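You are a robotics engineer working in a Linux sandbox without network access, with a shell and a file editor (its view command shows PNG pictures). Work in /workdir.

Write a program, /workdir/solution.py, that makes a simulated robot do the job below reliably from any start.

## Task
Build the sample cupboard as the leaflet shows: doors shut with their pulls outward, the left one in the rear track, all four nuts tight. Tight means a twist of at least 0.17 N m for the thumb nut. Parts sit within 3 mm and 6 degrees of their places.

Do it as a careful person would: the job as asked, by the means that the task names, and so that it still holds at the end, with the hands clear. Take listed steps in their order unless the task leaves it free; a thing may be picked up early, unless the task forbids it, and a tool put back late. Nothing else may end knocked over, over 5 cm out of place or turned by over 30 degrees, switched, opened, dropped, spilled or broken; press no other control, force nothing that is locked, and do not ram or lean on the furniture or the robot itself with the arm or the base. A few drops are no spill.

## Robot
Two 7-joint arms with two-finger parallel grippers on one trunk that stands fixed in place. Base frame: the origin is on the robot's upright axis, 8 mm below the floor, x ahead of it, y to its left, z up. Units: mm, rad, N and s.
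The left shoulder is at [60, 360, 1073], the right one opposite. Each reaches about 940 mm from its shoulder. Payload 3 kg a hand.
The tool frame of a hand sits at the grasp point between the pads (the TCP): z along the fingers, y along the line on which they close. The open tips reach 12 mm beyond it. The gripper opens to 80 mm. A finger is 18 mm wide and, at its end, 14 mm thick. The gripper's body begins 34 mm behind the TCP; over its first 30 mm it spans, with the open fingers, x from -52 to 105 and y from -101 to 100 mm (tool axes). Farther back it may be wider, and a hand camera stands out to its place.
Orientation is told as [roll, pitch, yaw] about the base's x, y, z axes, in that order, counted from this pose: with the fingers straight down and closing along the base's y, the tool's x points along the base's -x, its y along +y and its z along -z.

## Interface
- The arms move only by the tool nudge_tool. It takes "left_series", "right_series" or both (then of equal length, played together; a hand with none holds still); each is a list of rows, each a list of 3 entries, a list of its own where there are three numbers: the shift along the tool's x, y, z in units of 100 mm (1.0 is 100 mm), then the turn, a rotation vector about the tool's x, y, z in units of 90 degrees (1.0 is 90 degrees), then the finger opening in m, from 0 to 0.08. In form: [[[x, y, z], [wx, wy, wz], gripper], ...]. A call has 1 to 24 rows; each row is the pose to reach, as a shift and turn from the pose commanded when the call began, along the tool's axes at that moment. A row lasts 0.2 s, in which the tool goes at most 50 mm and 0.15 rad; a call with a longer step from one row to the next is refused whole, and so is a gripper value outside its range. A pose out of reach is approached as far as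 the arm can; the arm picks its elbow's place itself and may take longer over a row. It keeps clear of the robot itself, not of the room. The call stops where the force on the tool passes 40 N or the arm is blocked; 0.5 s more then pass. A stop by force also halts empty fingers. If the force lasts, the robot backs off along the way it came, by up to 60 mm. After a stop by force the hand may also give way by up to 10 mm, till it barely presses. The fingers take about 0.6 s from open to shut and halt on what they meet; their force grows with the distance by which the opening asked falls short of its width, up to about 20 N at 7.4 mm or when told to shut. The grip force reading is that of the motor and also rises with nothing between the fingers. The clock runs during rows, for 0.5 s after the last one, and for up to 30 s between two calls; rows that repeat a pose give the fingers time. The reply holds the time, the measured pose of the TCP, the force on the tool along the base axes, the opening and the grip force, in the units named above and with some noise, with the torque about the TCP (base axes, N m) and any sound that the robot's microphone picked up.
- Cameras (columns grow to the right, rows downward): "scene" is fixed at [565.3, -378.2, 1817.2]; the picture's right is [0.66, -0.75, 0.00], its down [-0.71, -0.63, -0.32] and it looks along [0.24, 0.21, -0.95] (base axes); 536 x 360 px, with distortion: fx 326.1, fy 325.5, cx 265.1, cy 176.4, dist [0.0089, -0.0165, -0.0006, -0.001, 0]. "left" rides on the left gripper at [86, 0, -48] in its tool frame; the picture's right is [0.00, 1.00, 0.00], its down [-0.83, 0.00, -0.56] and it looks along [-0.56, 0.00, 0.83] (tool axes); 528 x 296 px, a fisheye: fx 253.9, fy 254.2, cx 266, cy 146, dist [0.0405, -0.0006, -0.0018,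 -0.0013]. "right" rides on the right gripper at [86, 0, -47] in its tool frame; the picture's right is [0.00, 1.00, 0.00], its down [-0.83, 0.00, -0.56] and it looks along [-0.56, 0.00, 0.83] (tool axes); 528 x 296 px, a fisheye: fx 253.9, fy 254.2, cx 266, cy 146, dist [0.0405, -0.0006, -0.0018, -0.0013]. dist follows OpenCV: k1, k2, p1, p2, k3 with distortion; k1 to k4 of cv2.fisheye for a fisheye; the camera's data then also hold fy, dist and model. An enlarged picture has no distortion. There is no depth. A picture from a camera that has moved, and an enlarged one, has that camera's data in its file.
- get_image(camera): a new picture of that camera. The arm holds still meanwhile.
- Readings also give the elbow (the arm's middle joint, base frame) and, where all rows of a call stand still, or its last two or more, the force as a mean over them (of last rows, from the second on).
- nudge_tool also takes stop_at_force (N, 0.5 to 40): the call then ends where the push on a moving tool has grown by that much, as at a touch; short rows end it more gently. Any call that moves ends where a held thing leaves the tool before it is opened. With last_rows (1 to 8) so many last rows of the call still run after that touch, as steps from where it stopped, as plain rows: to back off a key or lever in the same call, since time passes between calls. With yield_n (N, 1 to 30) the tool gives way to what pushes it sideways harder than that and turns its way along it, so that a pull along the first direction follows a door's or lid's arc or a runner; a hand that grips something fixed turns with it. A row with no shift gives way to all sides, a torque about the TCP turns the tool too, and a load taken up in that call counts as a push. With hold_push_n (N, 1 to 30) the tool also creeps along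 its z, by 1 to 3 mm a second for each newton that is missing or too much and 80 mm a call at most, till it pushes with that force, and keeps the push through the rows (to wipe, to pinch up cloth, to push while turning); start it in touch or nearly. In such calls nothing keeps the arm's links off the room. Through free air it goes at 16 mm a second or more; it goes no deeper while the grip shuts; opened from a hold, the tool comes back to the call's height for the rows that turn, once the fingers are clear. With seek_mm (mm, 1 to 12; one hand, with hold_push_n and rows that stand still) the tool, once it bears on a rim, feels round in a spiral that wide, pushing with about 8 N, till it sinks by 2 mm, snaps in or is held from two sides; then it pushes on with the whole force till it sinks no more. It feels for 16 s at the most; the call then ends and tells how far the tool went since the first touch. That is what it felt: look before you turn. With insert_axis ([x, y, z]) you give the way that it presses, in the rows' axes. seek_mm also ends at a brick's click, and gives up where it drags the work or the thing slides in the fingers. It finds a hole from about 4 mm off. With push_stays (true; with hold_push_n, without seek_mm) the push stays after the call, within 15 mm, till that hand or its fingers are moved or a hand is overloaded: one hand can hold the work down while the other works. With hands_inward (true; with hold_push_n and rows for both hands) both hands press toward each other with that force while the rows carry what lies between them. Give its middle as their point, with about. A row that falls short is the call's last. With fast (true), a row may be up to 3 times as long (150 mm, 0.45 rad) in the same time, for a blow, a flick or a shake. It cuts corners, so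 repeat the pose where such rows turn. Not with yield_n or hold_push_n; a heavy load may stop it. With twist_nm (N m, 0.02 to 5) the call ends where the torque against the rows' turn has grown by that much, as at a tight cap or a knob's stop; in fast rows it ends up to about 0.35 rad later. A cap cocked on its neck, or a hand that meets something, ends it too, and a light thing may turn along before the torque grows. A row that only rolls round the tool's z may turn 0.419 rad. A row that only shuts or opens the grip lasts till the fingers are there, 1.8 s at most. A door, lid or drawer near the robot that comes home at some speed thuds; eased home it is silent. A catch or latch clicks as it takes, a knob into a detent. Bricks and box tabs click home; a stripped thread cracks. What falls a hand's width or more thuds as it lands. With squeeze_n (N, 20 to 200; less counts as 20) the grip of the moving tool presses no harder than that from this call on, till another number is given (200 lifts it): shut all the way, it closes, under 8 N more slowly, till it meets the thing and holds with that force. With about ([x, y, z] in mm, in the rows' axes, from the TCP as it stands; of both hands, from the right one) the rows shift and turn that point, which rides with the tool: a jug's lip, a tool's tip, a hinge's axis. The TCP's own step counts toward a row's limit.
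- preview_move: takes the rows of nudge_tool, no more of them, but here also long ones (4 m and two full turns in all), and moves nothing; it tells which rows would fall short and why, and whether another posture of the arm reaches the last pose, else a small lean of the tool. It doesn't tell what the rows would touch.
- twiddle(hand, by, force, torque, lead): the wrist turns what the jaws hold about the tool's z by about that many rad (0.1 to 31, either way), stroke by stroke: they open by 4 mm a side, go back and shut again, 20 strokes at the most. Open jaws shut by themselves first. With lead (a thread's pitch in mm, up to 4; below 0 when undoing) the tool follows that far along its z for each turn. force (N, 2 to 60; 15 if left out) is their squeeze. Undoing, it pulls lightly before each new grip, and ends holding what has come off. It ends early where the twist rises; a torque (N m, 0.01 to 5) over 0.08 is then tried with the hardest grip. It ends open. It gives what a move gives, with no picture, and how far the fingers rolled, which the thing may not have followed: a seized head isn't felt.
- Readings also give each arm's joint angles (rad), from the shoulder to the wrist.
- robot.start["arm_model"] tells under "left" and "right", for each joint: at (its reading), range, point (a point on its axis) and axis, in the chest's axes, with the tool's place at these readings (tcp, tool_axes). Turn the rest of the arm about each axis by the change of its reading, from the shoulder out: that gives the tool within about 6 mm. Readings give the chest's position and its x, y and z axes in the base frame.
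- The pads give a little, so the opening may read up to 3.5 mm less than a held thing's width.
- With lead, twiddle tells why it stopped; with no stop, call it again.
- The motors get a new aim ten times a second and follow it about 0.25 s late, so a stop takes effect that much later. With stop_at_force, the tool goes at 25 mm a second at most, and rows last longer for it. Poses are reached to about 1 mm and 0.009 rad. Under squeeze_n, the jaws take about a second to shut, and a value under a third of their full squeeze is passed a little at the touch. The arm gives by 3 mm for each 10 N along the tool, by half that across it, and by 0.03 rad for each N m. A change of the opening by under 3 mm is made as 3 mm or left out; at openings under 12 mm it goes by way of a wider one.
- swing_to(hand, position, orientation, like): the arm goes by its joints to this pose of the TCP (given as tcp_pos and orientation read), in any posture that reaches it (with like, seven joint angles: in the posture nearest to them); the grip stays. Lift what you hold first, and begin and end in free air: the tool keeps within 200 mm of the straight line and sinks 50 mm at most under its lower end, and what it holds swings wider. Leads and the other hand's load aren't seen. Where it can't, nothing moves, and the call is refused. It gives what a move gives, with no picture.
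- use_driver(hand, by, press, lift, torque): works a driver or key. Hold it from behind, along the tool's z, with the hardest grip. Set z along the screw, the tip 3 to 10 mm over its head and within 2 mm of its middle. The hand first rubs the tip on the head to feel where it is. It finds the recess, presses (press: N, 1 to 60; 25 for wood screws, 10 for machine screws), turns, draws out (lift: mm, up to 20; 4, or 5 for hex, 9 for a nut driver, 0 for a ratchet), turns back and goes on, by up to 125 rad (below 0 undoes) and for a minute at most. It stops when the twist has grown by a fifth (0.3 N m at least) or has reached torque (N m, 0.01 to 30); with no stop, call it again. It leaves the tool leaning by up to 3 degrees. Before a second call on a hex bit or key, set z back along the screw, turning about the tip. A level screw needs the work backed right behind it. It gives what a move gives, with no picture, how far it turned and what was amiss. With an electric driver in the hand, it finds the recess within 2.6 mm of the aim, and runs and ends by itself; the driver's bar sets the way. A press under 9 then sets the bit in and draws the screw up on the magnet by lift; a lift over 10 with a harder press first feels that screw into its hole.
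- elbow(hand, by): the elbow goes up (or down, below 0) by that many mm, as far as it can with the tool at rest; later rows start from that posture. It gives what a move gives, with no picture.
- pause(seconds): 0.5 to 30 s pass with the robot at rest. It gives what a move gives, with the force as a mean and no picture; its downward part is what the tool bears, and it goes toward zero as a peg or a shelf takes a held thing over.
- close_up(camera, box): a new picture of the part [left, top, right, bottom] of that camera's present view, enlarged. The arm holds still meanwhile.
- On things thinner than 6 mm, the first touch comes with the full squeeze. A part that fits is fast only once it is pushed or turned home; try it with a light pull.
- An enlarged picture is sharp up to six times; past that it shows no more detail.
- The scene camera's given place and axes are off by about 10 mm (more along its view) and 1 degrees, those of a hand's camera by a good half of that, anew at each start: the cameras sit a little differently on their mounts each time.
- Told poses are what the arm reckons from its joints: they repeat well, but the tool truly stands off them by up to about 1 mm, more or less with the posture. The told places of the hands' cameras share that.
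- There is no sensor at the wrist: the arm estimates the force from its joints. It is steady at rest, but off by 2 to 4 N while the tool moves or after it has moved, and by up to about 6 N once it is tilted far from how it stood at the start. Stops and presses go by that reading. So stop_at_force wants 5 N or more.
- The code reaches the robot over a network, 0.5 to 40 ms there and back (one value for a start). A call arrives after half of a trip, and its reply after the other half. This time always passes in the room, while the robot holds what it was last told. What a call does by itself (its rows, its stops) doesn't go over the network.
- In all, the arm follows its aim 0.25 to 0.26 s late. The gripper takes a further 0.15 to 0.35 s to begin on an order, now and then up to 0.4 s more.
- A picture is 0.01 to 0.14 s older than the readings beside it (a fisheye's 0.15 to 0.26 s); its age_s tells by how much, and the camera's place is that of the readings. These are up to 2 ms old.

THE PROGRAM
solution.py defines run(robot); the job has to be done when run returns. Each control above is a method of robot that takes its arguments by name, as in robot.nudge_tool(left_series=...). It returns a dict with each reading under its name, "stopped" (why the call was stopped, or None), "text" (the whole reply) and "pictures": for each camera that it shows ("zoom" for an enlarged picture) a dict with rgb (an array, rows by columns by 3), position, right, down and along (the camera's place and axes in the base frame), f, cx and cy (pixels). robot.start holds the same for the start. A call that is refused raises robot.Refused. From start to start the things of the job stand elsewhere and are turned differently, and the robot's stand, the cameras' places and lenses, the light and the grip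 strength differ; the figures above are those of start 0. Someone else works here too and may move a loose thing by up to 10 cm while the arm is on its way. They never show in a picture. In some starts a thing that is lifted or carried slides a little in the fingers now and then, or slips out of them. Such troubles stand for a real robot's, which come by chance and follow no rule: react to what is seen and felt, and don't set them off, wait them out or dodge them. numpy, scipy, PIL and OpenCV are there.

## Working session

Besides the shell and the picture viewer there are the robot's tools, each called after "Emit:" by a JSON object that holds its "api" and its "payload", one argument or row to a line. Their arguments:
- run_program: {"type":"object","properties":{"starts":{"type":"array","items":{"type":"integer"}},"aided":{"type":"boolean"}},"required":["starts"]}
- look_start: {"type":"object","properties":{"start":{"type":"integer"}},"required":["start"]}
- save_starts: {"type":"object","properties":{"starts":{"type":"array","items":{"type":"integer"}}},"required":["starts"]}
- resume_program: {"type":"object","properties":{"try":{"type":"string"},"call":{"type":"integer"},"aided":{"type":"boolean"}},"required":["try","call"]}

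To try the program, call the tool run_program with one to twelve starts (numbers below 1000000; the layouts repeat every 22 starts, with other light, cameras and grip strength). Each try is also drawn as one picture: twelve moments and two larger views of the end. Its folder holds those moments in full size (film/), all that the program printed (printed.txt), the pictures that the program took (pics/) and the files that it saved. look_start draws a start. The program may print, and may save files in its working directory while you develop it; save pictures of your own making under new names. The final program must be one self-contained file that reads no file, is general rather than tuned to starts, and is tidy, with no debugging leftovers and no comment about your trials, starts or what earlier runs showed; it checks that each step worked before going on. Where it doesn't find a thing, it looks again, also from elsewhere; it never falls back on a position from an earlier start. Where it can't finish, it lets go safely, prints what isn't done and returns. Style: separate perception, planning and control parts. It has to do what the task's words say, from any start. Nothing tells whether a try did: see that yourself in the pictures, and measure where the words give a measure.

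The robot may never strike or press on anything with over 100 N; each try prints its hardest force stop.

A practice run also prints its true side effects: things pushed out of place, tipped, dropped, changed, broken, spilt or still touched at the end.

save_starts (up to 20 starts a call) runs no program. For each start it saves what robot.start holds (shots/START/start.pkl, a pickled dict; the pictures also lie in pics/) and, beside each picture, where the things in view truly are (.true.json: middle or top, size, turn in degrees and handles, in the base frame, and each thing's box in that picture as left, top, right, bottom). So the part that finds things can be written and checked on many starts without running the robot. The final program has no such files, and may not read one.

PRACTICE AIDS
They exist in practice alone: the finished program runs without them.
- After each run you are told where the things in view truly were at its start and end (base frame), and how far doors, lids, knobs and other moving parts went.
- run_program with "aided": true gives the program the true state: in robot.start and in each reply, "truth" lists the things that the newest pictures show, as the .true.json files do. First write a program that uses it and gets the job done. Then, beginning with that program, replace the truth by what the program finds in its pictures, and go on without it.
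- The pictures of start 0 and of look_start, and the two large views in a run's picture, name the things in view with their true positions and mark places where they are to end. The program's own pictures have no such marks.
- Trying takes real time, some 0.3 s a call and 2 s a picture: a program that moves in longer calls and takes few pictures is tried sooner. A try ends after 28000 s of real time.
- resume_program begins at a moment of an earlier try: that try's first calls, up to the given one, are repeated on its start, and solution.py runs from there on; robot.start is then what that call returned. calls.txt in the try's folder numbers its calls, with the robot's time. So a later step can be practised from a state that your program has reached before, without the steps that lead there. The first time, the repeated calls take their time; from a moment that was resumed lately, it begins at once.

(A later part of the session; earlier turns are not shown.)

```bash
cd /workdir && cat src/40_plan.py
```

```text
# ======================================================================
# Planning: reach and free ways
# ======================================================================

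FULL_STRETCH = 715.0    # shoulder to wrist, a little short of the straight arm
TRAVEL_GAP = 10.0       # kept to the things on the way
WALL_GAP = 170.0        # planned between the elbow's middle and the wall
ELBOW_PLAY = 120.0      # how far the elbow may stray from its planned place on the way
ARM_GAP = 25.0          # kept between the arms
STROKE_STEP = 0.14
DETOURS = ((450, 200, -20), (400, 50, 40), (480, 320, -60), (330, 150, 80))     # ahead of, inside and above the shoulder


def along(point, z, y):
    """A pose at a point, with these axes."""
    frame = pose(point)
    frame[:3, :3] = np.array([np.cross(y, z), y, z]).T
    return frame


def hand_bodies(tool, gap):
    return [Body(shape, tool) for shape in (fingers(round(gap)), PALM, CAMERA)]


class Posture:
    """How an arm stands to hold its tool at a pose: elbow up, but leaning away from a near wall."""

    def __init__(self, arm, tool):
        self.arm, self.tool = arm, tool
        upper, lower = np.hypot(UPPER_ARM_LENGTH, ELBOW_OFFSET), np.hypot(FOREARM_LENGTH, ELBOW_OFFSET)
        axis = tool[:3, 2]
        flange = tool[:3, 3] - WRIST_TO_TCP * axis
        self.forearm = unit(flange - arm.shoulder)
        for _ in range(3):
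            self.outward = unit(self.forearm - (self.forearm @ axis) * axis)
            self.wrist = flange - WRIST_OFFSET * self.outward
            self.stretch = np.linalg.norm(self.wrist - arm.shoulder)
            ahead = (self.wrist - arm.shoulder) / self.stretch
            above = unit(UP - ahead[2] * ahead)
            to_elbow = min(upper, (upper ** 2 - lower ** 2 + self.stretch ** 2) / (2 * self.stretch))
            rise = np.sqrt(max(0.0, upper ** 2 - to_elbow ** 2))
            aside = np.cross(above, ahead)
            lack = WALL_GAP - arm.wall_gap(arm.shoulder + to_elbow * ahead + rise * above)
            swivel = np.clip(lack / max(1.0, rise * aside @ arm.wall[:3, 1]), 0, 0.7)
            above = np.cos(swivel) * above - np.sin(swivel) * aside
            dip = np.arctan2(rise, self.stretch - to_elbow) + np.arctan(ELBOW_OFFSET / FOREARM_LENGTH)
            self.forearm = np.cos(dip) * ahead - np.sin(dip) * above
        climb = np.arctan2(rise, to_elbow) + np.arctan(ELBOW_OFFSET / UPPER_ARM_LENGTH)
        self.upper_arm = np.cos(climb) * ahead + np.sin(climb) * above
        self.elbow = arm.shoulder + to_elbow * ahead + rise * above
        self.bend = np.arctan2(self.forearm @ self.outward, self.forearm @ axis)
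        self.roll = wrap(np.arctan2(self.outward @ tool[:3, 1], -self.outward @ tool[:3, 0]) - np.mean(arm.roll_range))
        self.spare_roll = np.ptp(arm.roll_range) / 2 - abs(self.roll)
        # Below zero, the posture comes too near the shoulder, the wall or the end of a joint.
        self.spare = min((self.stretch - 265) / 100, (self.stretch * ahead[0] - 110) / 100, (FULL_STRETCH - self.stretch) / 30,
                         self.bend - 0.25, self.spare_roll - 0.2, (arm.wall_gap(self.elbow) - WALL_GAP + 20) / 100)
        self.effort = (max(0.0, self.stretch - 670) / 40) ** 2 + max(0.0, 0.7 - self.spare_roll) + max(0.0, 0.6 - self.bend)

    def bodies(self, gap):
        """The hand first, the upper arm last."""
        forearm = along(self.wrist, self.forearm, self.arm.sign * np.cross(self.tool[:3, 2], self.outward))
        upper_arm = along(self.arm.shoulder, self.upper_arm, unit(np.cross(self.upper_arm, UP)))
        return hand_bodies(self.tool, gap) + [Body(WRIST, forearm @ pose(turn=(np.pi / 2, 0, 0))),
                                              Body(FOREARM, forearm), Body(UPPER_ARM, upper_arm)]


def plan_swivel(arm, rows):
    """Joint angles to swivel through before the rows, and for how many of them the elbow then keeps near its plan."""
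    planned, now = [Posture(arm, row).elbow for row in rows], arm.chain.forward(arm.joints)[1]
    play = max(ELBOW_PLAY, np.linalg.norm(now - Posture(arm, arm.aim).elbow) + 20)
    least = min(ELBOW_SIZE, arm.wall_gap(now) - 1)

    def course(start):
        joints, stray = start, 0.0
        for count, (row, wanted) in enumerate(zip(rows, planned)):
            joints, elbow = arm.chain.reach(joints, row)
            stray = np.linalg.norm(elbow - wanted)
            if stray > play or arm.wall_gap(elbow) < least or not arm.chain.allows(joints):
                return 1000 * (len(rows) - count) + stray, count
        return stray + max(0.0, WALL_GAP - arm.wall_gap(elbow)) + 45 * (start is not arm.joints), len(rows)

    options = [(*course(arm.joints), [])]
    for sign in SIGNS if options[0][0] > 55 else ():
        swivel = []
        for joints, elbow in arm.chain.swivels(arm.joints, sign):
            if arm.wall_gap(elbow) < least or not arm.chain.allows(joints):
                break
            swivel = [*swivel, joints]
            options.append((*course(joints), swivel))
    _, count, swivel = min(options, key=lambda option: option[0] + 3 * len(option[2]))
    return swivel, count


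class Space:
    """Where an arm can go with its fingers so far open and a load, given in the tool's frame."""

    def __init__(self, arm, obstacles, gap, load=None, other_arm=(), arm_gap=ARM_GAP):
        self.arm, self.gap, self.load, self.arm_gap = arm, gap, load, arm_gap
        self.obstacles = Solids(obstacles)
        self.other_arm = Solids(other_arm) if other_arm else None
        self.spare = 0.0

    def _bodies(self, posture):
        loads = [Body(self.load.shape, raised(posture.tool, -sag) @ self.load.pose) for sag in (0, SAG) if self.load]
        return loads + posture.bodies(self.gap)

    def admitting(self, tool):
        """Widens the limits, if need be, so that the arm may leave this pose."""
        posture = Posture(self.arm, tool)
        self.spare = min(0.0, posture.spare - 0.05)
        if self.other_arm:
            self.arm_gap = min(self.arm_gap, Solids(self._bodies(posture)).clearance(self.other_arm, 99) - 8)
        return self

    def strain(self, tool, margin=TRAVEL_GAP):
        """The posture's effort; infinite where it is out of reach or comes nearer to a thing than margin."""
        posture = Posture(self.arm, tool)
        if posture.spare < self.spare:
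            return np.inf
        bodies = self._bodies(posture)
        if Solids(bodies[:-1]).clearance(self.obstacles, margin) < margin:
            return np.inf
        if self.other_arm and Solids(bodies).clearance(self.other_arm, self.arm_gap) < self.arm_gap:
            return np.inf
        return posture.effort

    def clear_above(self, tool, least=0.0):
        """The lowest pose, straight above tool by least or more, from which the arm can travel."""
        for height in least + np.arange(0.0, 200.0, 12.0):
            if self.strain(raised(tool, height), TRAVEL_GAP + 1) < np.inf:
                return raised(tool, height)
        return None

    def _leg(self, start, end):
        """Close poses on the straight way, turning the way round that the wrist allows; None if blocked."""
        if max(distance(start, end)) < 1e-6:
            return []
        if self.strain(end) == np.inf:
            return None
        leg = between(start, end, 22, 0.07)
        rolls = [Posture(self.arm, frame).roll for frame in [start, *leg[::6], end]]
        extra = 2 * np.pi * np.round((np.unwrap(rolls)[-1] - rolls[-1]) / (2 * np.pi))
        if extra:
            leg = [spun(stepped(start, step_between(start, end) * share), extra * share)
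                   for share in np.linspace(0, 1, 81)[1:]]
        free = all(self.strain(frame) < np.inf for first in (3, 1, 2, 0) for frame in leg[first::4])
        return leg if free else None

    def _stops(self, start, end):
        """Stops for ways up, across and down, the shortest ways first."""
        def over(frame, height, pull):
            inward = unit((self.arm.shoulder - frame[:3, 3])[:2]) * pull
            near = Posture(self.arm, frame).stretch < 600
            return at(*(0 * inward if near else inward), height - frame[2, 3]) @ frame

        low, high = sorted((start[2, 3], end[2, 3]))
        arcs = [(high + rise, pull) for rise, pull in sorted(itertools.product((0, 45, 90, 140, 200), (0, 30, 70)), key=sum)]
        for height, pull in arcs:
            up, down = over(start, height, pull), over(end, height, pull)
            for turning_place in ([], [placed(up, down[:3, 3])], [placed(down, up[:3, 3])]):
                yield [up, *turning_place, down]
        for rise, pull in itertools.product((0, 70, 140, 210), (0, 50)):
            up, down = (over(frame, max(frame[2, 3], low + rise), pull) for frame in (start, end))
            for spot in DETOURS:
                hub = self.arm.before_shoulder(*spot)[:3, 3]
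                yield [up, placed(up, hub), placed(down, hub), down]

    def stroke(self, tool, angle):
        """Close poses on a free turn about the tool's axis, by angle if there is room, in the sense that tightens."""
        def free(sign):
            turned = (tool @ at(yaw=sign * STROKE_STEP * k) for k in range(1, 40))
            return list(itertools.takewhile(lambda frame: self.strain(frame, 1.0) < np.inf, turned))

        frames, count = [*free(-1)[::-1], tool, *free(1)], round(angle / STROKE_STEP) + 1
        first = max(0, len(frames) - count) // 2
        return frames[first:first + count]

    def route(self, start, end):
        """A free way as a list of close poses; None if there is none."""
        known = {}
        for stops in self._stops(start, end) if self.strain(end) < np.inf else ():
            frames = []
            for here, there in zip([start, *stops], [*stops, end]):
                key = here.tobytes() + there.tobytes()
                if key not in known:
                    known[key] = self._leg(here, there)
                if known[key] is None:
                    break
                frames += known[key]
            else:
                return frames
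        return None


# ======================================================================
# Planning: grasps
# ======================================================================

TILTS = (0.0, 0.15, -0.15, 0.3, -0.3, 0.45, -0.45, 0.6, -0.6)
LEANS = tuple(sorted(np.linspace(-0.44, 0.44, 23), key=abs))
LOOKOUT = 55.0          # how far over a grasp the hand takes its last look


@dataclass
class Handling:
    """How a kind of part is taken.

    spots are where the pads' middle may go and levels how high, best first, and yaws how
    the hand may be turned there. tilts are about the line on which the fingers close and stay in the
    grasp. leans are across it: they only add reach, and the part takes them on as it
    comes free after lift mm. socket is how deep it comes set in a slot or on a peg.
    """
    thickness: float
    opening: float
    spots: list
    levels: tuple
    lift: float
    yaws: tuple = (0.0, np.pi)
    tilts: tuple = TILTS
    leans: tuple = (0.0,)
    socket: float = 0.0


def panel_handling(shape, offsets):
    return Handling(8, 34, [(x, 0) for x in offsets], shape.height - np.array([26, 18, 8]), 34, leans=LEANS, socket=21)


HANDLING = {
    BASE: Handling(14, 36, [(0, 0)], (FLOOR + 10,), 0, (np.pi / 2, -np.pi / 2), (0.0,)),
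    POST: Handling(26, 46, [(0, 0)], (POST_HEIGHT - 16, POST_HEIGHT - 8), 45, even_turns(4), socket=25),
    BACK: panel_handling(BACK, (0, 30, -30)),
    SIDE: panel_handling(SIDE, (0, 15, -15)),
    DIVIDER: panel_handling(DIVIDER, (10, -10, 20, -20, 28, -28)),
    DOOR: panel_handling(DOOR, (0, 20, -20)),
    SHELF: Handling(5, 24, [(x, 36.5 * s) for x in (0, 20, -20, 45, -45, 70, -70) for s in SIGNS], (18, 22), 40,
                    tilts=TILTS[:3], leans=LEANS),
    TOP: Handling(14, 44, [(0, 0)], (35, 39), 30),
    NUT: Handling(24, 42, [(0, 0)], (9.5, 11.5, 13.5), 30, even_turns(32)),
}
# How a fallen nut is tipped: the hand's turn on it, and its tilt as it takes the nut and as it leaves it.
TIPPINGS = ((0, 0.8, -0.4), (np.pi, -0.4, 0.8))


@dataclass
class Transfer:
    """How an arm takes a part to a goal.

    grasp and pick are the tool's poses on the part, as held and as taken. A part
    that isn't set down level is left at the pose poise over its place.
    """
    arm: object
    grasp: np.ndarray
    cost: float
    part: Body = None
    pick: np.ndarray = None
    goal: np.ndarray = None
    poise: np.ndarray = field(default_factory=at)

    @property
    def outcome(self):
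        """The part as it will have settled."""
        return Body(self.part.shape, self.goal @ inverse(self.poise) @ rest_of(self.poise))


def tool_on(spot, level, yaw, tilt):
    """The tool's pose with the pads' middle at that spot and level."""
    return at(*spot, level, yaw) @ pose(turn=(0, tilt, 0)) @ FINGERS_DOWN @ at(z=-PAD_MIDDLE)


@cache
def grasps_of(shape, square):
    """(grasp, cost) for each way to hold a shape with the palm clear of it; square ones have no tilt."""
    handling, found = HANDLING[shape], []
    for (rank, spot), level, yaw, tilt in itertools.product(enumerate(handling.spots), handling.levels,
                                                            handling.yaws, handling.tilts):
        grasp = tool_on(spot, level, yaw, tilt)
        if not (square and tilt) and clearance(hand_bodies(grasp, 0)[1:], [Body(shape, at())]) > 4:
            found.append((grasp, 0.1 * rank + 0.06 * (level - handling.levels[0]) + 0.5 * abs(tilt) + 3 * tilt ** 2))
    return found


def footings_of(nut):
    """A nut's footing, seen from the nut; one that rests on a face has it any way round."""
    rest = rest_of(nut.pose)
    return [inverse(rest) @ at(yaw=yaw) for yaw in even_turns(1 if rest is NUT_RESTS[1] else 17)]


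def tippings(arms, nut):
    """The ways to tip a fallen nut so far that it settles a quarter turn nearer to upright."""
    for arm, foot, (yaw, before, after) in itertools.product(arms, footings_of(nut), TIPPINGS):
        grasp = foot @ tool_on((0, 0), 14, yaw, before)
        yield Transfer(arm, grasp, 0.0, poise=tool_on((0, 0), 15, yaw, after) @ inverse(grasp))


def extractions(arms, nut):
    """The ways to get a nut out of a tight corner as it is, with the pads' edge if need be."""
    for arm, foot, offset, yaw, tilt in itertools.product(arms, footings_of(nut), (0, 6, -6), (0, np.pi), (0, 0.2, -0.2, 0.4, -0.4)):
        yield Transfer(arm, foot @ tool_on((offset, 0), 14, yaw, tilt), 0.1 * abs(offset) + abs(tilt), poise=rest_of(nut.pose))


def cheapest_first(transfers):
    return sorted(transfers, key=lambda transfer: transfer.cost)


class Site:
    """How the arms can take up and set down a kind of part among some obstacles."""

    def __init__(self, arms, shape, obstacles):
        self.shape, self.handling, self.obstacles = shape, HANDLING[shape], obstacles
        self.spaces = {arm: Space(arm, obstacles, self.handling.opening) for arm in arms}
        self.known = {}

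    def all_transfers(self, square=False):
        return cheapest_first(Transfer(arm, *grasp) for grasp in grasps_of(self.shape, square) for arm in self.spaces)

    def effort(self, arm, tool, height, margin):
        """What it takes to come down on a pose from that height; infinite where it can't be done."""
        key = (arm, np.int32(np.round(100 * tool)).tobytes(), height)
            strain = 0.0
            for level in (0, height, 15, 35):
                strain = strain if strain == np.inf else max(strain, self.spaces[arm].strain(raised(tool, level), margin))
            if strain < np.inf and self.spaces[arm].clear_above(tool, height) is None:
                strain = np.inf
            if strain < np.inf:
                posture, crossing = Posture(arm, tool), max(0.0, -arm.sign * tool[1, 3]) / 250
                room = Solids(posture.bodies(0)[1:5]).clearance(self.spaces[arm].obstacles, TRAVEL_GAP)
                strain += 0.02 * abs(posture.roll) + crossing ** 2 + 0.04 * (TRAVEL_GAP - room)
            self.known[key] = strain

    def taking(self, transfers, part):
        """Those of the transfers that can begin at this part, each with the least lean that reaches it."""
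        for transfer in transfers:
            pads = transfer.grasp @ at(z=PAD_MIDDLE)
            picks = (pads @ pose(turn=(lean, 0, 0)) @ at(z=-PAD_MIDDLE) for lean in self.handling.leans)
            pick = next((pick for pick in picks if Posture(transfer.arm, part.pose @ pick).spare > 0.1), None)
            if pick is None or clearance(hand_bodies(pick, self.handling.opening), [Body(self.shape, at())], 1) < 1:
                continue
            effort = self.effort(transfer.arm, part.pose @ pick, LOOKOUT, 2.0)
            if effort < np.inf:
                yield replace(transfer, part=part, pick=pick,
                              cost=transfer.cost + effort + 5 * distance(pick, transfer.grasp)[1])

    def putting(self, transfers, place, hover):
        """Those of the transfers that can end at this place, however the part's symmetry lets it be turned."""
        for transfer in transfers:
            for goal in (place @ at(yaw=yaw) @ transfer.poise for yaw in even_turns(self.shape.symmetry or 8)):
                put = goal @ transfer.grasp
                effort = self.effort(transfer.arm, put, hover, 1.0)
                if effort < np.inf and Posture(transfer.arm, raised(put, hover)).spare > 0.1:
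                    yield replace(transfer, goal=goal, cost=transfer.cost + effort)

    def first_with_route(self, transfers, hover):
        """The cheapest of the transfers for which the laden arm has a free way, or None."""
        for transfer in cheapest_first(transfers)[:12]:
            laden = Space(transfer.arm, without(self.obstacles, transfer.part), self.handling.thickness,
                          Body(self.shape, inverse(transfer.grasp)))
            ends = [laden.clear_above(transfer.part.pose @ transfer.pick, self.handling.lift),
                    laden.clear_above(transfer.goal @ transfer.grasp, hover)]
            if all(end is not None for end in ends) and laden.route(*ends) is not None:
                return transfer
        return None


def seatings(site, seat, base):
    """The transfers that can end in a seat on a base at that pose, with no part chosen yet."""
    place = raised(base @ seat.pose, seat.drop)
    found = cheapest_first(site.putting(site.all_transfers(seat.shape is NUT), place, seat.hover - seat.drop))
    return list({(transfer.arm, id(transfer.grasp)): transfer for transfer in found[::-1]}.values())[::-1]


def plan_fittings(arms, seats, parts, base, obstacles):
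    """For each seat on a base at that pose, the easiest transfer of one of the parts, or None."""
    site = Site(arms, seats[0].shape, obstacles)
    sources = {part: Site(arms, part.shape, without(obstacles, part)) for part in parts if not is_fallen(part)}
    plans = {}
    for seat in seats:
        ends = seatings(site, seat, base)
        plans[seat] = site.first_with_route([transfer for part in sources for transfer in sources[part].taking(ends, part)],
                                            seat.hover - seat.drop)
    return plans


def plan_dragging(arms, scene, workplace):
    """The easiest way to draw the bare base to the workplace, or None."""
    site = Site(arms, BASE, without(scene.obstacles, scene.base))
    return next(iter(cheapest_first(site.putting(site.taking(site.all_transfers(), scene.base), workplace, 0))), None)


# ======================================================================
# Planning: where to look from
# ======================================================================

STANDS = ((150, 190), (210, 190), (270, 210), (330, 240), (410, 270))    # a camera's distance and height


@dataclass(eq=False)
class Station:
    """A tool pose for looking at something from a bearing."""
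    tool: np.ndarray
    bearing: float
    worth: float

    def worth_beside(self, others):
        """What it adds to the best match among other stations."""
        return self.worth * max(other.worth * (0.02 + abs(np.sin(self.bearing - other.bearing))) for other in others)


def plan_stations(space, probes, blockers, stands):
    """For each bearing, the best tool pose from which the camera sees some of each set of points."""
    camera, points = space.arm.camera, np.concatenate(probes)
    splits = np.cumsum([len(probe) for probe in probes])[:-1]
    middle = np.mean([(probe.min(0) + probe.max(0)) / 2 for probe in probes], axis=0)
    stations = []
    for bearing in even_turns(24):
        options = []
        for (reach, height), swivel, pitch in itertools.product(stands, (0, 0.45, -0.45), (0.3, 0)):
            tool = (at(*middle, yaw=bearing) @ at(-reach, 0, height, swivel) @ pose(turn=(0, -pitch, 0))
                    @ FINGERS_DOWN @ at(*-camera.mount[:3, 3]))
            if len(options) < 5 and space.strain(tool, 2 * TRAVEL_GAP) < 1:
                shares = [seen.mean() for seen in np.split(camera.would_see(tool, points, blockers), splits)]
                options.append(Station(tool, bearing, np.prod(shares) ** (1 / len(shares)) / np.hypot(reach, height)))
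        stations += sorted((option for option in options if option.worth > 0), key=lambda option: option.worth)[-1:]
    return stations


def probes_on(*bodies):
    """Some points on the bodies' edges."""
    points = np.concatenate([apply(body.pose, body.shape.edges_from(np.array([1e3, 0, 1e3]))[0]) for body in bodies])
    return points[np.random.default_rng(0).permutation(len(points))[:80]]


# ======================================================================
# Planning: room to work in
# ======================================================================

EASY_REACH = 740.0
EDGE_GAP = 8.0          # kept to the table's front edge
NUT_ROOM = 35.0         # what a tilted hand needs between a nut and the cupboard
CREEP = 6.0             # how far the cupboard may shift while it is worked on
RACK_PLAY = 40.0        # how far the rack may be drawn nearer to reach its last panel


def obstacles_at(seat, base, scene):
    """What will stand on the table, with the base at that pose, when it is the seat's turn."""
    done = [other for step in itertools.takewhile(lambda step: seat not in step, STEPS) for other in step]
    return ([Body(BASE, base), *scene.fixtures, *scene.room] + [Body(other.shape, base @ other.pose) for other in done]
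            + [part for part in scene.loose if all(part.shape is not other.shape for other in done)])


def overreach(arms, points):
    reach = np.array([np.linalg.norm((points - arm.shoulder)[:, :2], axis=1) for arm in arms])
    return ((reach - EASY_REACH).clip(0) / 60) ** 2


def swept(body, frame):
    return [Body(body.shape, between_frame) for between_frame in between(body.pose, frame, 25, 0.1)]


def is_in_the_way(nut, base, workplace):
    return clearance([nut], [Body(BASE, workplace)]) < NUT_ROOM or clearance([nut], swept(base, workplace)) < 6


def can_wait(arms, part, seats, workplace, scene):
    """Whether the part can go to one of the seats in its turn, even if the cupboard has crept towards it by then."""
    base = at(*CREEP * unit((part.middle - workplace[:3, 3])[:2])) @ workplace
    return scene.is_on_table(part) and any(plan_fittings(arms, seats, [part], base, obstacles_at(seats[0], base, scene)).values())


def plan_workplace(arms, scene, movable):
    """Where to draw the bare base so that both arms reach it and the shelf; the movable nuts may make way."""
    base = scene.base
    others = without(scene.obstacles, base, *movable, *scene.room[:1])
    gaps = [min(NUT_ROOM, clearance([base], [other]) - 0.5) for other in others]

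    shelf, = scene.spare(SHELF)
    room = 120 + 50 * np.sqrt(overreach(arms, shelf.middle[None] - (50, 0, 0)).min())

    def cost(frame):
        there = [Body(BASE, frame)]
        length, angle = distance(base.pose, frame)
        return (overreach(arms, apply(frame, np.c_[ROD_PLACES, np.zeros(4)])).sum()
                + ((room - clearance(there, [shelf], room)) / 25) ** 2
                + ((80 - clearance(there, without(scene.spare(NUT), *movable), 80)) / 20) ** 2
                + 0.3 * sum(clearance(there, [nut]) < NUT_ROOM for nut in movable) + 0.002 * length + angle)

    frames = []
    for aside, yaw in itertools.product(range(-100, 101, 20), (0, -0.07, 0.07, -0.15, 0.15)):
        frame = spun(at(*aside * scene.corner[:3, 1]) @ base.pose, yaw)
        spare = scene.edge_gap(Body(BASE, frame)) - EDGE_GAP
        frames += [at(*-ahead * scene.corner[:3, 0]) @ frame for ahead in np.linspace(min(0, spare), spare, 8)]
    for frame in sorted(frames, key=cost):
        if (all(clearance([Body(BASE, frame)], [other]) >= gap for other, gap in zip(others, gaps))
                and clearance(swept(base, frame), others) >= min(6.0, *gaps)):
            return frame
    return base.pose


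def free_spots(scene, part, workplace):
    """Where a part may be left clear of all things, and of the base on its way to the workplace: (pose, crampedness)."""
    if TOP_SEAT in scene.fitted:
        for spot in (scene.fitted[TOP_SEAT].pose @ at(100 * s, 0, 11) for s in SIGNS):
            if clearance([Body(part.shape, spot)], scene.loose) > 20:
                yield spot, 0.0
    others = without(scene.obstacles, part, *scene.cupboard, scene.room[0])
    racks = [Body(RACK, rack.pose @ at(y=-RACK_PLAY)) for rack in others if rack.shape is RACK]
    neighbours = [(Solids([Body(BASE, workplace)]), 55, 130), (Solids(others + swept(scene.base, workplace)), 12, 35),
                  (Solids(racks), -RACK_PLAY / 4, 30), (Solids(scene.room[1:]), 40, 110)]    # least and wished gap
    aside = apply(inverse(scene.corner), np.concatenate([thing.corners for thing in scene.things]))[:, 1]
    for ahead, y, yaw in itertools.product(range(24, 420, 12), np.arange(aside.min() - 30, aside.max() + 30, 20),
                                           [0] if part.shape is NUT else (0, 0.25, -0.25, np.pi / 2)):
        there = Body(part.shape, at(*apply(scene.corner, (ahead, y, 0)), yaw=yaw_of(workplace) + yaw))
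        solids, wants = Solids([there]), [max(0.0, (65 if is_fallen(part) else 25) - scene.edge_gap(there)) / 33]
        for neighbour, least, wish in neighbours:
            if max(wants) < 1:
                wants.append((wish - solids.clearance(neighbour, wish)) / (wish - least))
        if max(wants) < 1:
            yield there.pose, np.square(wants).sum()


def plan_parking(arms, part, seats, workplace, scene):
    """A transfer to a free spot from where the part can go to one of the seats in its turn, or None."""
    def leads_on(transfer):
        return not is_fallen(transfer.outcome) or any(now.taking(tippings(arms, transfer.outcome), transfer.outcome))

    now = Site(arms, part.shape, without(scene.obstacles, part))
    later = Site(arms, part.shape, without(obstacles_at(seats[0], workplace, scene), part))
    starts = cheapest_first(now.taking(tippings(arms, part) if is_fallen(part) else now.all_transfers(), part))
    if not starts and part.shape is NUT:
        starts = cheapest_first(now.taking(extractions(arms, part), part))
    ends = cheapest_first(end for seat in seats for end in seatings(later, seat, workplace))
    spots = []
    for spot, cramped in free_spots(scene, part, workplace) if starts and ends else ():
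        beyond = overreach({start.arm for start in starts}, spot[None, :3, 3]).min()
        if beyond < 4:
            spots.append((cramped + beyond + distance(part.pose, spot)[0] / 1000, spot))
    for dearest, (_, spot) in itertools.product((1.0, np.inf), sorted(spots, key=lambda spot: spot[0])):
        if any(end.cost < dearest for end in later.taking(ends, Body(part.shape, spot))):
            transfers = itertools.islice(filter(leads_on, now.putting(starts, spot, LOOKOUT)), 60)
            transfer = now.first_with_route([t for t in transfers if t.cost < starts[0].cost + dearest], LOOKOUT)
            if transfer:
                return transfer
    return None
```

```bash
cd /workdir && cat src/50_control.py src/52_mover.py src/54_survey.py
```

```text
# ======================================================================
# Control
# ======================================================================

ROW_LENGTH, ROW_ANGLE, ROLL_ANGLE, ROWS_A_CALL = 45.0, 0.142, 0.4, 20
WIDE_OPEN = 80.0
SURROUNDINGS = 55.0 * np.vstack([np.eye(3), -np.eye(3)])    # a view shows at least so much round its target


class Camera:
    """A hand's fisheye camera."""

    def __init__(self, picture, tool):
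        self.mount = inverse(tool) @ camera_pose(picture)
        self.offset = Offset(np.eye(4))
        self.focal = picture["f"]
        self.centre = np.array([picture["cx"], picture["cy"]])
        self.distortion = np.r_[np.array(picture["dist"])[3::-1], 1.0]
        self.size = np.array(np.shape(picture["rgb"])[1::-1])

    def pose(self, tool):
        return tool @ self.mount @ self.offset.pose

    def pixels(self, tool, points):
        local = apply(inverse(self.pose(tool)), points)
        angle = np.minimum(1.4, np.arctan2(np.linalg.norm(local[:, :2], axis=1), local[:, 2]))
        radius = self.focal * angle * np.polyval(self.distortion, angle ** 2)
        return self.centre + radius[:, None] * unit(local[:, :2])

    def would_see(self, tool, points, bodies):
        """Which points would be in the picture, with none of the bodies before them."""
        pixels = self.pixels(tool, points)
        seen = ((pixels > 4) & (pixels < self.size - 4)).all(1)
        return unhidden(points, seen, self.pose(tool)[:3, 3], [*hand_bodies(tool, WIDE_OPEN)[:2], *bodies], -0.3)


class Link:
    """The robot's two arms; every reply updates the readings of both."""

    def __init__(self, robot):
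        self.robot = robot
        self.arms = [Arm(self, side, robot.start) for side in SIDES]

    def other(self, arm):
        return without(self.arms, arm)[0]

    def call(self, control, **arguments):
        try:
            reply = getattr(self.robot, control)(**arguments)
        except self.robot.Refused as refusal:
            raise Trouble(f"the robot refused {control}: {refusal}") from refusal
        for arm in self.arms:
            arm.read(reply)
        return reply


class Arm:
    """One arm: its readings, the pose last commanded, its camera and what it holds."""

    def __init__(self, link, side, start):
        self.link, self.side = link, side
        self.sign = 1 if side == "left" else -1
        self.part = self.hold = self.origin = None
        self.read(start)
        self.aim, self.opening = self.tool, min(self.gap, WIDE_OPEN)
        self.at_rest = True
        model = start["arm_model"][side]
        chest = pose(start["chest position"], Rotation.from_matrix(np.transpose(start["chest axes"])).as_rotvec())
        self.chain = Chain(model, chest, self.tool)
        self.shoulder = self.chain.points[0]
        self.wall = at(y=abs(self.shoulder[1]) + ELBOW_SIZE + 20)      # supposed to be close by till it is seen
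        self.roll_range = np.sort(np.sign(np.dot(model["axis"][-1], model["tool_axes"][2])) * np.array(model["range"][-1]))
        self.camera = Camera(start["pictures"][side], self.tool)
        self.homes = [self.before_shoulder(250, inward, 110) for inward in (80, -30, -150)]

    def wall_gap(self, point):
        return (self.wall[:3, 3] - point) @ self.wall[:3, 1]

    def before_shoulder(self, ahead, inward, up):
        """The pose with the fingers down at this offset from the shoulder."""
        return pose(self.shoulder + (ahead, -self.sign * inward, up)) @ FINGERS_DOWN

    def read(self, reply):
        if f"{self.side}_tcp_pos" in reply:
            turn = Rotation.from_euler("xyz", reply[f"{self.side}_orientation"]).as_rotvec()
            self.stands_at(pose(reply[f"{self.side}_tcp_pos"], turn) @ FINGERS_DOWN)
            self.force = np.array(reply[f"{self.side}_contact_force"])
            self.moment = np.array(reply[f"{self.side}_moment"])
            self.joints = np.array(reply[f"{self.side}_joint angles"])
            self.gap = max(0.0, reply[f"{self.side}_finger_gap"])

    def stands_at(self, tool):
        self.tool = tool
        if self.part:
            self.part.pose = tool @ self.hold

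    @property
    def load(self):
        """What the hand holds, in the tool's frame."""
        return Body(self.part.shape, self.hold) if self.part else None

    def bodies(self, tool=None):
        """The arm and its load, as they stand or as they would with the tool elsewhere."""
        tool = self.tool if tool is None else tool
        return Posture(self, tool).bodies(self.gap) + ([Body(self.part.shape, tool @ self.hold)] if self.part else [])

    def _series(self, frames):
        steps = [step_between(self.aim, frame) for frame in frames]
        return {f"{self.side}_series": [[(step[:3] / 100).tolist(), (step[3:] / (np.pi / 2)).tolist(), self.opening / 1000]
                                        for step in steps]}

    def _drive(self, control, goal, **arguments):
        """Makes a call that moves the tool; tells whether it got to the goal."""
        reply = self.link.call(control, **arguments)
        arrived = not reply["stopped"] and not any("out of reach" in key for key in reply)
        self.aim, self.at_rest = goal if arrived else self.tool, False
        self.check_hold()
        return arrived

    def check_hold(self):
        """Notices a part that has left the fingers; it is supposed back where it came from, or under the hand."""
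        if self.part and self.gap < HANDLING[self.part.shape].thickness / 2:
            part, self.part = self.part, None
            dbg("SLIP", ps(part.pose), ps(self.origin))  #DBG
            way = (part.pose - self.origin)[:2, 3]
            part.pose = at(*way) @ self.origin if np.linalg.norm(way) > 10 else self.origin
            raise Slipped(part, "slipped out of the fingers")

    def follow(self, frames, **limits):
        """Leads the tool through the poses, one a row; tells whether it got to the end."""
        batches = [frames[first:first + ROWS_A_CALL] for first in range(0, len(frames), ROWS_A_CALL)]
        return all(self._drive("nudge_tool", batch[-1], **self._series(batch), **limits) for batch in batches)

    def move(self, goal, row=ROW_LENGTH, **limits):
        return self.follow(between(self.aim, goal, row, ROW_ANGLE), **limits)

    def travel(self, frames):
        """Follows a route of close poses, fast but gently at both ends; tells whether the arm could reach them all."""
        rows = [self.aim]
        for k, (frame, following) in enumerate(zip(frames, frames[1:])):
            length, angle = distance(rows[-1], following)
            if length > ROW_LENGTH or angle > ROW_ANGLE or k in (0, len(frames) - 2):
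                rows.append(frame)
        rows = rows[1:] + frames[-1:]
        while rows:
            batch = rows[:self.set_elbow(rows[:ROWS_A_CALL])]
            if not batch or any("fall short" in key for key in self.link.call("preview_move", **self._series(batch))):
                dbg("SHORT", self.side, len(batch), len(rows))  #DBG
                return False
            if not self.follow(batch):
                raise Trouble(f"the {self.side} arm was stopped on its way")
            rows = rows[len(batch):]
        self.set_elbow([self.aim])
        return True

    def set_elbow(self, rows):
        """Swivels the elbow, if that helps it to keep to its plan along the rows; tells how many it can then do."""
        swivel, count = plan_swivel(self, rows)
        turn = Rotation.from_matrix((self.aim @ FINGERS_DOWN)[:3, :3]).as_euler("xyz")
        swivel and dbg("  swivel", self.side, len(swivel), count, len(rows))  #DBG
        for joints in swivel:
            if not self._drive("swing_to", self.aim, hand=self.side, position=self.aim[:3, 3].tolist(),
                               orientation=turn.tolist(), like=joints.tolist()):
                raise Trouble(f"the {self.side} elbow was stopped")
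        return count

    def wind_back(self, start, opening):
        """Opens the fingers and rolls the hand back to the start of a stroke."""
        self.set_fingers(opening)
        angle = yaw_of(inverse(start) @ self.aim)
        rolls = [start @ at(yaw=yaw) for yaw in np.linspace(angle, 0, int(abs(angle) / ROLL_ANGLE) + 2)]
        if not (self.move(rolls[0]) and self.follow(rolls[1:])):
            raise Trouble(f"the {self.side} hand can't turn back")

    def set_fingers(self, opening):
        """Opens or shuts the fingers and waits till they have stopped."""
        self.opening = opening
        self.follow([self.aim] * 3)
        for _ in range(4):
            before = self.gap
            if abs(self.gap - opening) < 3:
                return
            self.follow([self.aim])
            if abs(self.gap - before) < 0.5:
                return

    def rest(self):
        if not self.at_rest:
            self.link.call("pause", seconds=0.7)
            for arm in self.link.arms:
                arm.at_rest = True

    def _close_up(self, box):
        for arm in self.link.arms:
            arm.rest()
        picture = self.link.call("close_up", camera=self.side, box=np.ravel(box).tolist())["pictures"]["zoom"]
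        self.stands_at(camera_pose(picture) @ inverse(self.camera.mount))
        return picture

    def exact_tool(self):
        """The tool's pose as told with a picture, which is steadier than the readings."""
        self._close_up([self.camera.centre - 20, self.camera.centre + 20])
        self.check_hold()
        return self.tool

    def look(self, *targets, offset=None):
        """An enlarged view of each set of points that lies before the camera."""
        views = []
        for points in targets:
            pixels = self.camera.pixels(self.tool, np.vstack([points, np.mean(points, axis=0) + SURROUNDINGS]))
            box = np.clip([pixels.min(0) - 4, pixels.max(0) + 4], 0, self.camera.size)
            if (box[1] - box[0]).min() >= 8:
                picture = self._close_up(box)
                arms = hand_bodies(self.tool, self.gap)[:2] + self.link.other(self).bodies()[:6]
                views.append(View(picture, offset or self.camera.offset, arms))
        return views


class Mover:
    """Takes the arms about the scene on free ways."""

    def __init__(self, link, scene):
        self.link, self.scene = link, scene

    def space(self, arm, others_tools=(None,), arm_gap=ARM_GAP):
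        """Where the arm can go while the other one stands as it does, or at any of these poses."""
        other = self.link.other(arm)
        return Space(arm, without(self.scene.obstacles, arm.part, other.part), arm.opening or arm.gap, arm.load,
                     [body for tool in others_tools for body in other.bodies(tool)], arm_gap)

    def alone(self, arm):
        return self.space(arm, ()).admitting(arm.aim)

    def try_to_go(self, arm, goal):
        """Goes there if there is a free way, and tells whether there was."""
        route = self.space(arm).admitting(arm.aim).route(arm.aim, goal)
        return route is not None and arm.travel(route)

    def go(self, arm, *goals):
        """Goes to the first of the goals that it has a way to; the other arm makes way if need be."""
        other = self.link.other(arm)
        for home in [None, *other.homes]:
            if (home is None or self.try_to_go(other, home)) and any(self.try_to_go(arm, goal) for goal in goals):
                return
        raise Trouble(f"the {arm.side} arm has no free way")

    def park(self, arm):
        self.go(arm, *arm.homes)

    def make_way(self, arm, tools):
        """Takes the other arm back, as far as it takes to be well clear of this one at all these poses."""
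        other, bodies = self.link.other(arm), [body for tool in tools for body in arm.bodies(tool)]
        self.go(other, *sorted(other.homes, key=lambda home: -clearance(bodies, other.bodies(home), 3 * ARM_GAP)))

    def go_over(self, arm, tool, least, then=()):
        """Goes to at least so high over a pose, with the other arm clear of it and of the poses after."""
        above = self.alone(arm).clear_above(tool, least)
        if above is None:
            raise Trouble(f"the {arm.side} hand has no room to come down")
        self.make_way(arm, [tool, above, *then])
        self.go(arm, above)

    def rise(self, arm, least=0.0):
        """Goes straight up till the arm can travel."""
        above = self.alone(arm).clear_above(arm.aim, least)
        if above is None or not arm.move(above, 15):
            raise Trouble(f"the {arm.side} hand can't rise")


# ======================================================================
# Looking round
# ======================================================================

USUAL_TABLE = 745.0
OVERLOOKS = ((340, 120, 130), (440, 160, 110), (280, 80, 170))      # ahead of, inside and above the shoulder
# Where the base is seen from to calibrate a camera: bearing, distance, height and the hand's turn.
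CALIBRATION_STANDS = ((0.0, 200, 330, (0, 0, 0)), (0.3, 130, 270, (0, 0, 0.5)), (0.0, 230, 260, (0, -0.45, 0)),
                      (-0.5, 150, 280, (0, 0, -0.4)), (-0.7, 110, 330, (0.4, 0, 0)), (-1.5, 120, 300, (0, 0, 0)),
                      (-0.3, 260, 300, (0, -0.2, 0.4)), (0.3, 280, 340, (0, -0.2, -0.3)))
# How each hand searches for a part: from how many sides, whether where it has been seen into already, and how far out.
SEARCHES = ((2, True, 200), (1, False, 200), (2, False, 390))


def overlook(arm, table):
    """Views of the table before a hand, tile by tile, and a last one of what stands behind."""
    x, y = arm.tool[:2, 3]
    tiles = [(around(x + ahead, 340), around(y + arm.sign * aside, 330), (table, table + 60))
             for ahead in (100, 420) for aside in (-220, 80, 380)]
    return arm.look(*[list(itertools.product(*tile)) for tile in [*tiles, ((600, 1200), span(800), (table, table + 150))]])


def first_look(link):
    """Looks over the table, from elsewhere too, till the base is seen: the scene and each hand's views."""
    for spot in OVERLOOKS:
        for arm in sorted(link.arms, key=lambda arm: arm.sign * arm.tool[1, 3]):
            goal = arm.before_shoulder(*spot)
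            above = raised(arm.aim, max(0.0, goal[2, 3] - arm.aim[2, 3] - 80))
            arm.travel(between(arm.aim, above, 22, 0.07) + between(above, goal, 22, 0.07))
        looks = [overlook(arm, USUAL_TABLE) for arm in link.arms]
        for views in looks:
            base = find_base(views[:-1], USUAL_TABLE)
            if base:
                return Scene(base), looks
    raise Trouble("the cupboard's base is nowhere to be seen")


class Scout:
    """Takes the cameras where they are needed and keeps the scene up to date."""

    def __init__(self, mover):
        self.mover, self.link, self.scene = mover, mover.link, mover.scene

    def calibrate(self, arm):
        """Finds how the hand's camera sits on its mount, from views of the base and of the fingers."""
        base, offset = self.scene.base, arm.camera.offset
        self.mover.park(self.link.other(arm))
        ahead = np.arctan2(*(base.middle - arm.shoulder)[1::-1])
        views = []
        for bearing, reach, height, turn in CALIBRATION_STANDS:
            tool = (at(*base.pose[:3, 3], yaw=ahead + arm.sign * bearing)
                    @ pose((-reach, 0, height), np.array(turn) * (arm.sign, 1, arm.sign)) @ FINGERS_DOWN)
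            if len(views) < 6 and self.mover.try_to_go(arm, tool):
                views += arm.look(base.corners)
        finger_view, = arm.look(apply(arm.tool, list(itertools.product((-9, 12), span(arm.gap + 52), (-8, 22)))))
        finger_view.arms = []
        marks = Body(finger_marks(round(arm.gap)), arm.tool)
        for _ in range(3):
            score = reconcile([(base, views), (marks, [finger_view])],
                              {base: (8, 8, 8, 0.002, 0.002, 0.05), offset: (8, 8, 8, 0.015, 0.015, 0.015)})
            dbg("calibrated", arm.side, len(views), round(score, 2), ps(base.pose), step_between(at(), offset.pose) * K6)  #DBG
            if score > SEEN:
                base.pose = upright(base.pose)
                return base.pose[2, 3]
        raise Trouble(f"the {arm.side} camera could not be calibrated")

    def survey(self, looks):
        """Calibrates the cameras and finds the kit, beginning with the views that showed the base."""
        self.scene.table = np.mean([self.calibrate(arm) for arm in self.link.arms])
        for spot in [*OVERLOOKS[1:], OVERLOOKS[0], None]:
            if take_stock(self.scene, [view for views in looks for view in views[:-1]], [views[-1] for views in looks]):
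                for arm in self.link.arms:
                    arm.wall = self.scene.corner
                return
            looks = spot and self.look_round(spot)
        raise Trouble("not all parts of the kit are to be seen")

    def look_round(self, spot):
        looks = []
        for arm in self.link.arms:
            self.mover.park(arm)
        for arm in self.link.arms:
            self.mover.try_to_go(arm, arm.before_shoulder(*spot))
            looks.append(overlook(arm, self.scene.table))
        return looks

    def visit(self, space, probes, count, stands=STANDS):
        """Takes a hand to so many stations that show the probes from different sides; yields at each."""
        arm, been = space.arm, []
        stations = plan_stations(space, probes, self.scene.things + self.link.other(arm).bodies()[:6], stands)
        while stations and len(been) < count:
            station = max(stations, key=lambda s: s.worth_beside(been or stations) if count > 1 else s.worth)
            stations.remove(station)
            arm.opening = WIDE_OPEN
            if self.mover.try_to_go(arm, station.tool):
                dbg("  station", arm.side, round(np.degrees(station.bearing)), round(1e3 * station.worth, 1), len(stations))  #DBG
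                been.append(station)
                yield

    def check_facing(self, arm, top):
        """Looks under the top's long edges, from low down, to see on which side its rails are."""
        self.mover.park(self.link.other(arm))
        underneath = apply(top.pose, list(itertools.product((-123, 123), (-58, -60, -62, 62, 60, 58), [-9.5])))
        evidence = 0.0
        for _ in self.visit(self.mover.space(arm), [underneath[:6], underneath[6:]], 3, STANDS[:0:-1]):
            views = arm.look(top.corners)
            self.measure(top, views)
            evidence += facing_evidence(top, views, self.scene.things)
            dbg("  facing", round(evidence, 1), apply(inverse(top.pose), arm.camera.pose(arm.tool)[:3, 3]))  #DBG
            keep("facing", views=views, part=top, scene=self.scene)  #DBG
            if abs(evidence) > 4:
                break
        if evidence < 0:
            top.pose = top.pose @ HALF_TURN

    def measure(self, part, views):
        """Measures a resting part where it was last seen."""
        others, lean = without(self.scene.things, part), 0.04 if part.shape in PANELS else 0.006
        if part.shape is NUT:
            fit = fit_nut(footing(part.pose), views, others)
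        else:
            fit = locate(part, views, (3, 3, 0.7, lean, 0.006, 0.03), others)
        dbg("  measured", part.shape.name, round(fit.score, 2), step_between(part.pose, fit.pose) * K6)  #DBG
        keep("measure", views=views, part=part, scene=self.scene)  #DBG
        if fit.score < (NUT_SEEN if part.shape is NUT else SEEN):
            raise Missing(part)
        turn = distance(part.pose, fit.pose)[1]
        self.scene.note(part, fit.pose)
        if turn > 0.3:
            raise Trouble(f"the {part.shape.name} lies another way than supposed")

    def check_places(self, arm, parts):
        """Looks whether some parts still lie where they did."""
        self.mover.park(self.link.other(arm))
        for _ in self.visit(self.mover.space(arm), [probes_on(*parts)], 1, STANDS[::-1]):
            for part in parts:
                if arm.camera.would_see(arm.tool, part.corners + UP, without(self.scene.things, part)).all():
                    self.measure(part, arm.look(part.corners))

    def searching_looks(self, part):
        """Views round a part's last place, then of what those left out, then of the whole table."""
        spots = self.scene.spots_round(part.middle, SEARCHES[-1][-1])
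        apart, unseen = np.linalg.norm((spots - part.middle)[:, :2], axis=1), np.ones(len(spots), bool)
        tiles = np.round((spots - part.middle) / 170) @ (1, 10, 100) * (part.shape is NUT)
        arms = sorted(self.link.arms, key=lambda arm: np.linalg.norm(arm.shoulder - part.middle))
        for (count, afresh, reach), arm in itertools.product(SEARCHES, arms):
            wanted = (apart < reach) & (unseen | afresh)
            self.mover.park(self.link.other(arm))
            for _ in self.visit(self.mover.space(arm), [spots[wanted]], count) if wanted.any() else ():
                shown = wanted & arm.camera.would_see(arm.tool, spots, self.scene.things)
                regions = (spots[wanted & (tiles == tile)] for tile in np.unique(tiles[shown]))
                yield arm.look(*[np.vstack([region, region + part.shape.height * UP]) for region in regions])
                unseen &= ~shown
        for spot in OVERLOOKS:
            yield [view for views in self.look_round(spot) for view in views[:-1]]

    def search(self, part):
        if not any(find_again(self.scene, part, views) for views in self.searching_looks(part)):
            raise Trouble(f"the {part.shape.name} is nowhere to be seen")

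    def sight(self, worker, seat, tools):
        """The other hand measures the held part against the cupboard, clear of the worker at these poses."""
        watcher, part, scene = self.link.other(worker), worker.part, self.scene
        rods = apply(scene.base.pose, [(x + 4 * s, y + 4 * s, ROD_TIP - down)
                                       for x, y in ROD_PLACES for s in SIGNS for down in (0, 8, 16)])
        apart = np.linalg.norm((rods - part.middle)[:, :2], axis=1)
        rods = rods[apart < apart.min() + 40]
        space = self.mover.space(watcher, [None, *tools], ARM_GAP + 15)
        views, offsets = [], []
        for _ in self.visit(space, [probes_on(part), probes_on(scene.base), rods], 2):
            offsets.append(Offset(watcher.camera.offset.pose))
            views += watcher.look(scene.base.corners, np.vstack([part.corners, part.corners - 50 * UP]),
                                  offset=offsets[-1])
        len(offsets) < 2 and dbg("SHORT", "stations")  #DBG
        tool = worker.exact_tool()
        keep("sight", views=views, part=part, scene=scene, tool=tool, seat=seat, offsets=offsets)  #DBG
        measure_held(scene, part, tool, [scene.fitted[post] for post in seat.posts], views, offsets)
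        dbg("  held", step_between(worker.hold, inverse(tool) @ part.pose) * K6)  #DBG
        worker.hold = inverse(tool) @ part.pose
        dbg("  facing", part.shape in TELLTALES and round(facing_evidence(part, views, scene.things)))  #DBG
        if part.shape in TELLTALES and facing_evidence(part, views, scene.things) < -5:
            worker.hold, worker.origin = worker.hold @ HALF_TURN, worker.origin @ HALF_TURN
            raise Trouble(f"the {part.shape.name} is the wrong way round")

    def inspecting_looks(self, worker, part):
        """Views of a fitted part from where the hands are, then from two better places."""
        yield [view for arm in self.link.arms for view in arm.look(part.corners)]
        self.mover.park(self.link.other(worker))
        visits = self.visit(self.mover.space(worker), [probes_on(part), probes_on(self.scene.base)], 2)
        yield [view for _ in visits for view in worker.look(part.corners, self.scene.base.corners)]

    def inspect(self, worker, part, play=0.0):
        """Where a fitted part is seen, if at all; it gets a second look if it doesn't seem to be in its place."""
        for views in self.inspecting_looks(worker, part):
            keep("inspect", views=views, part=part, scene=self.scene)  #DBG
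            found = measure_fitted(self.scene, part, views)
            if is_in_place(part, found, play):
                break
        return found
```

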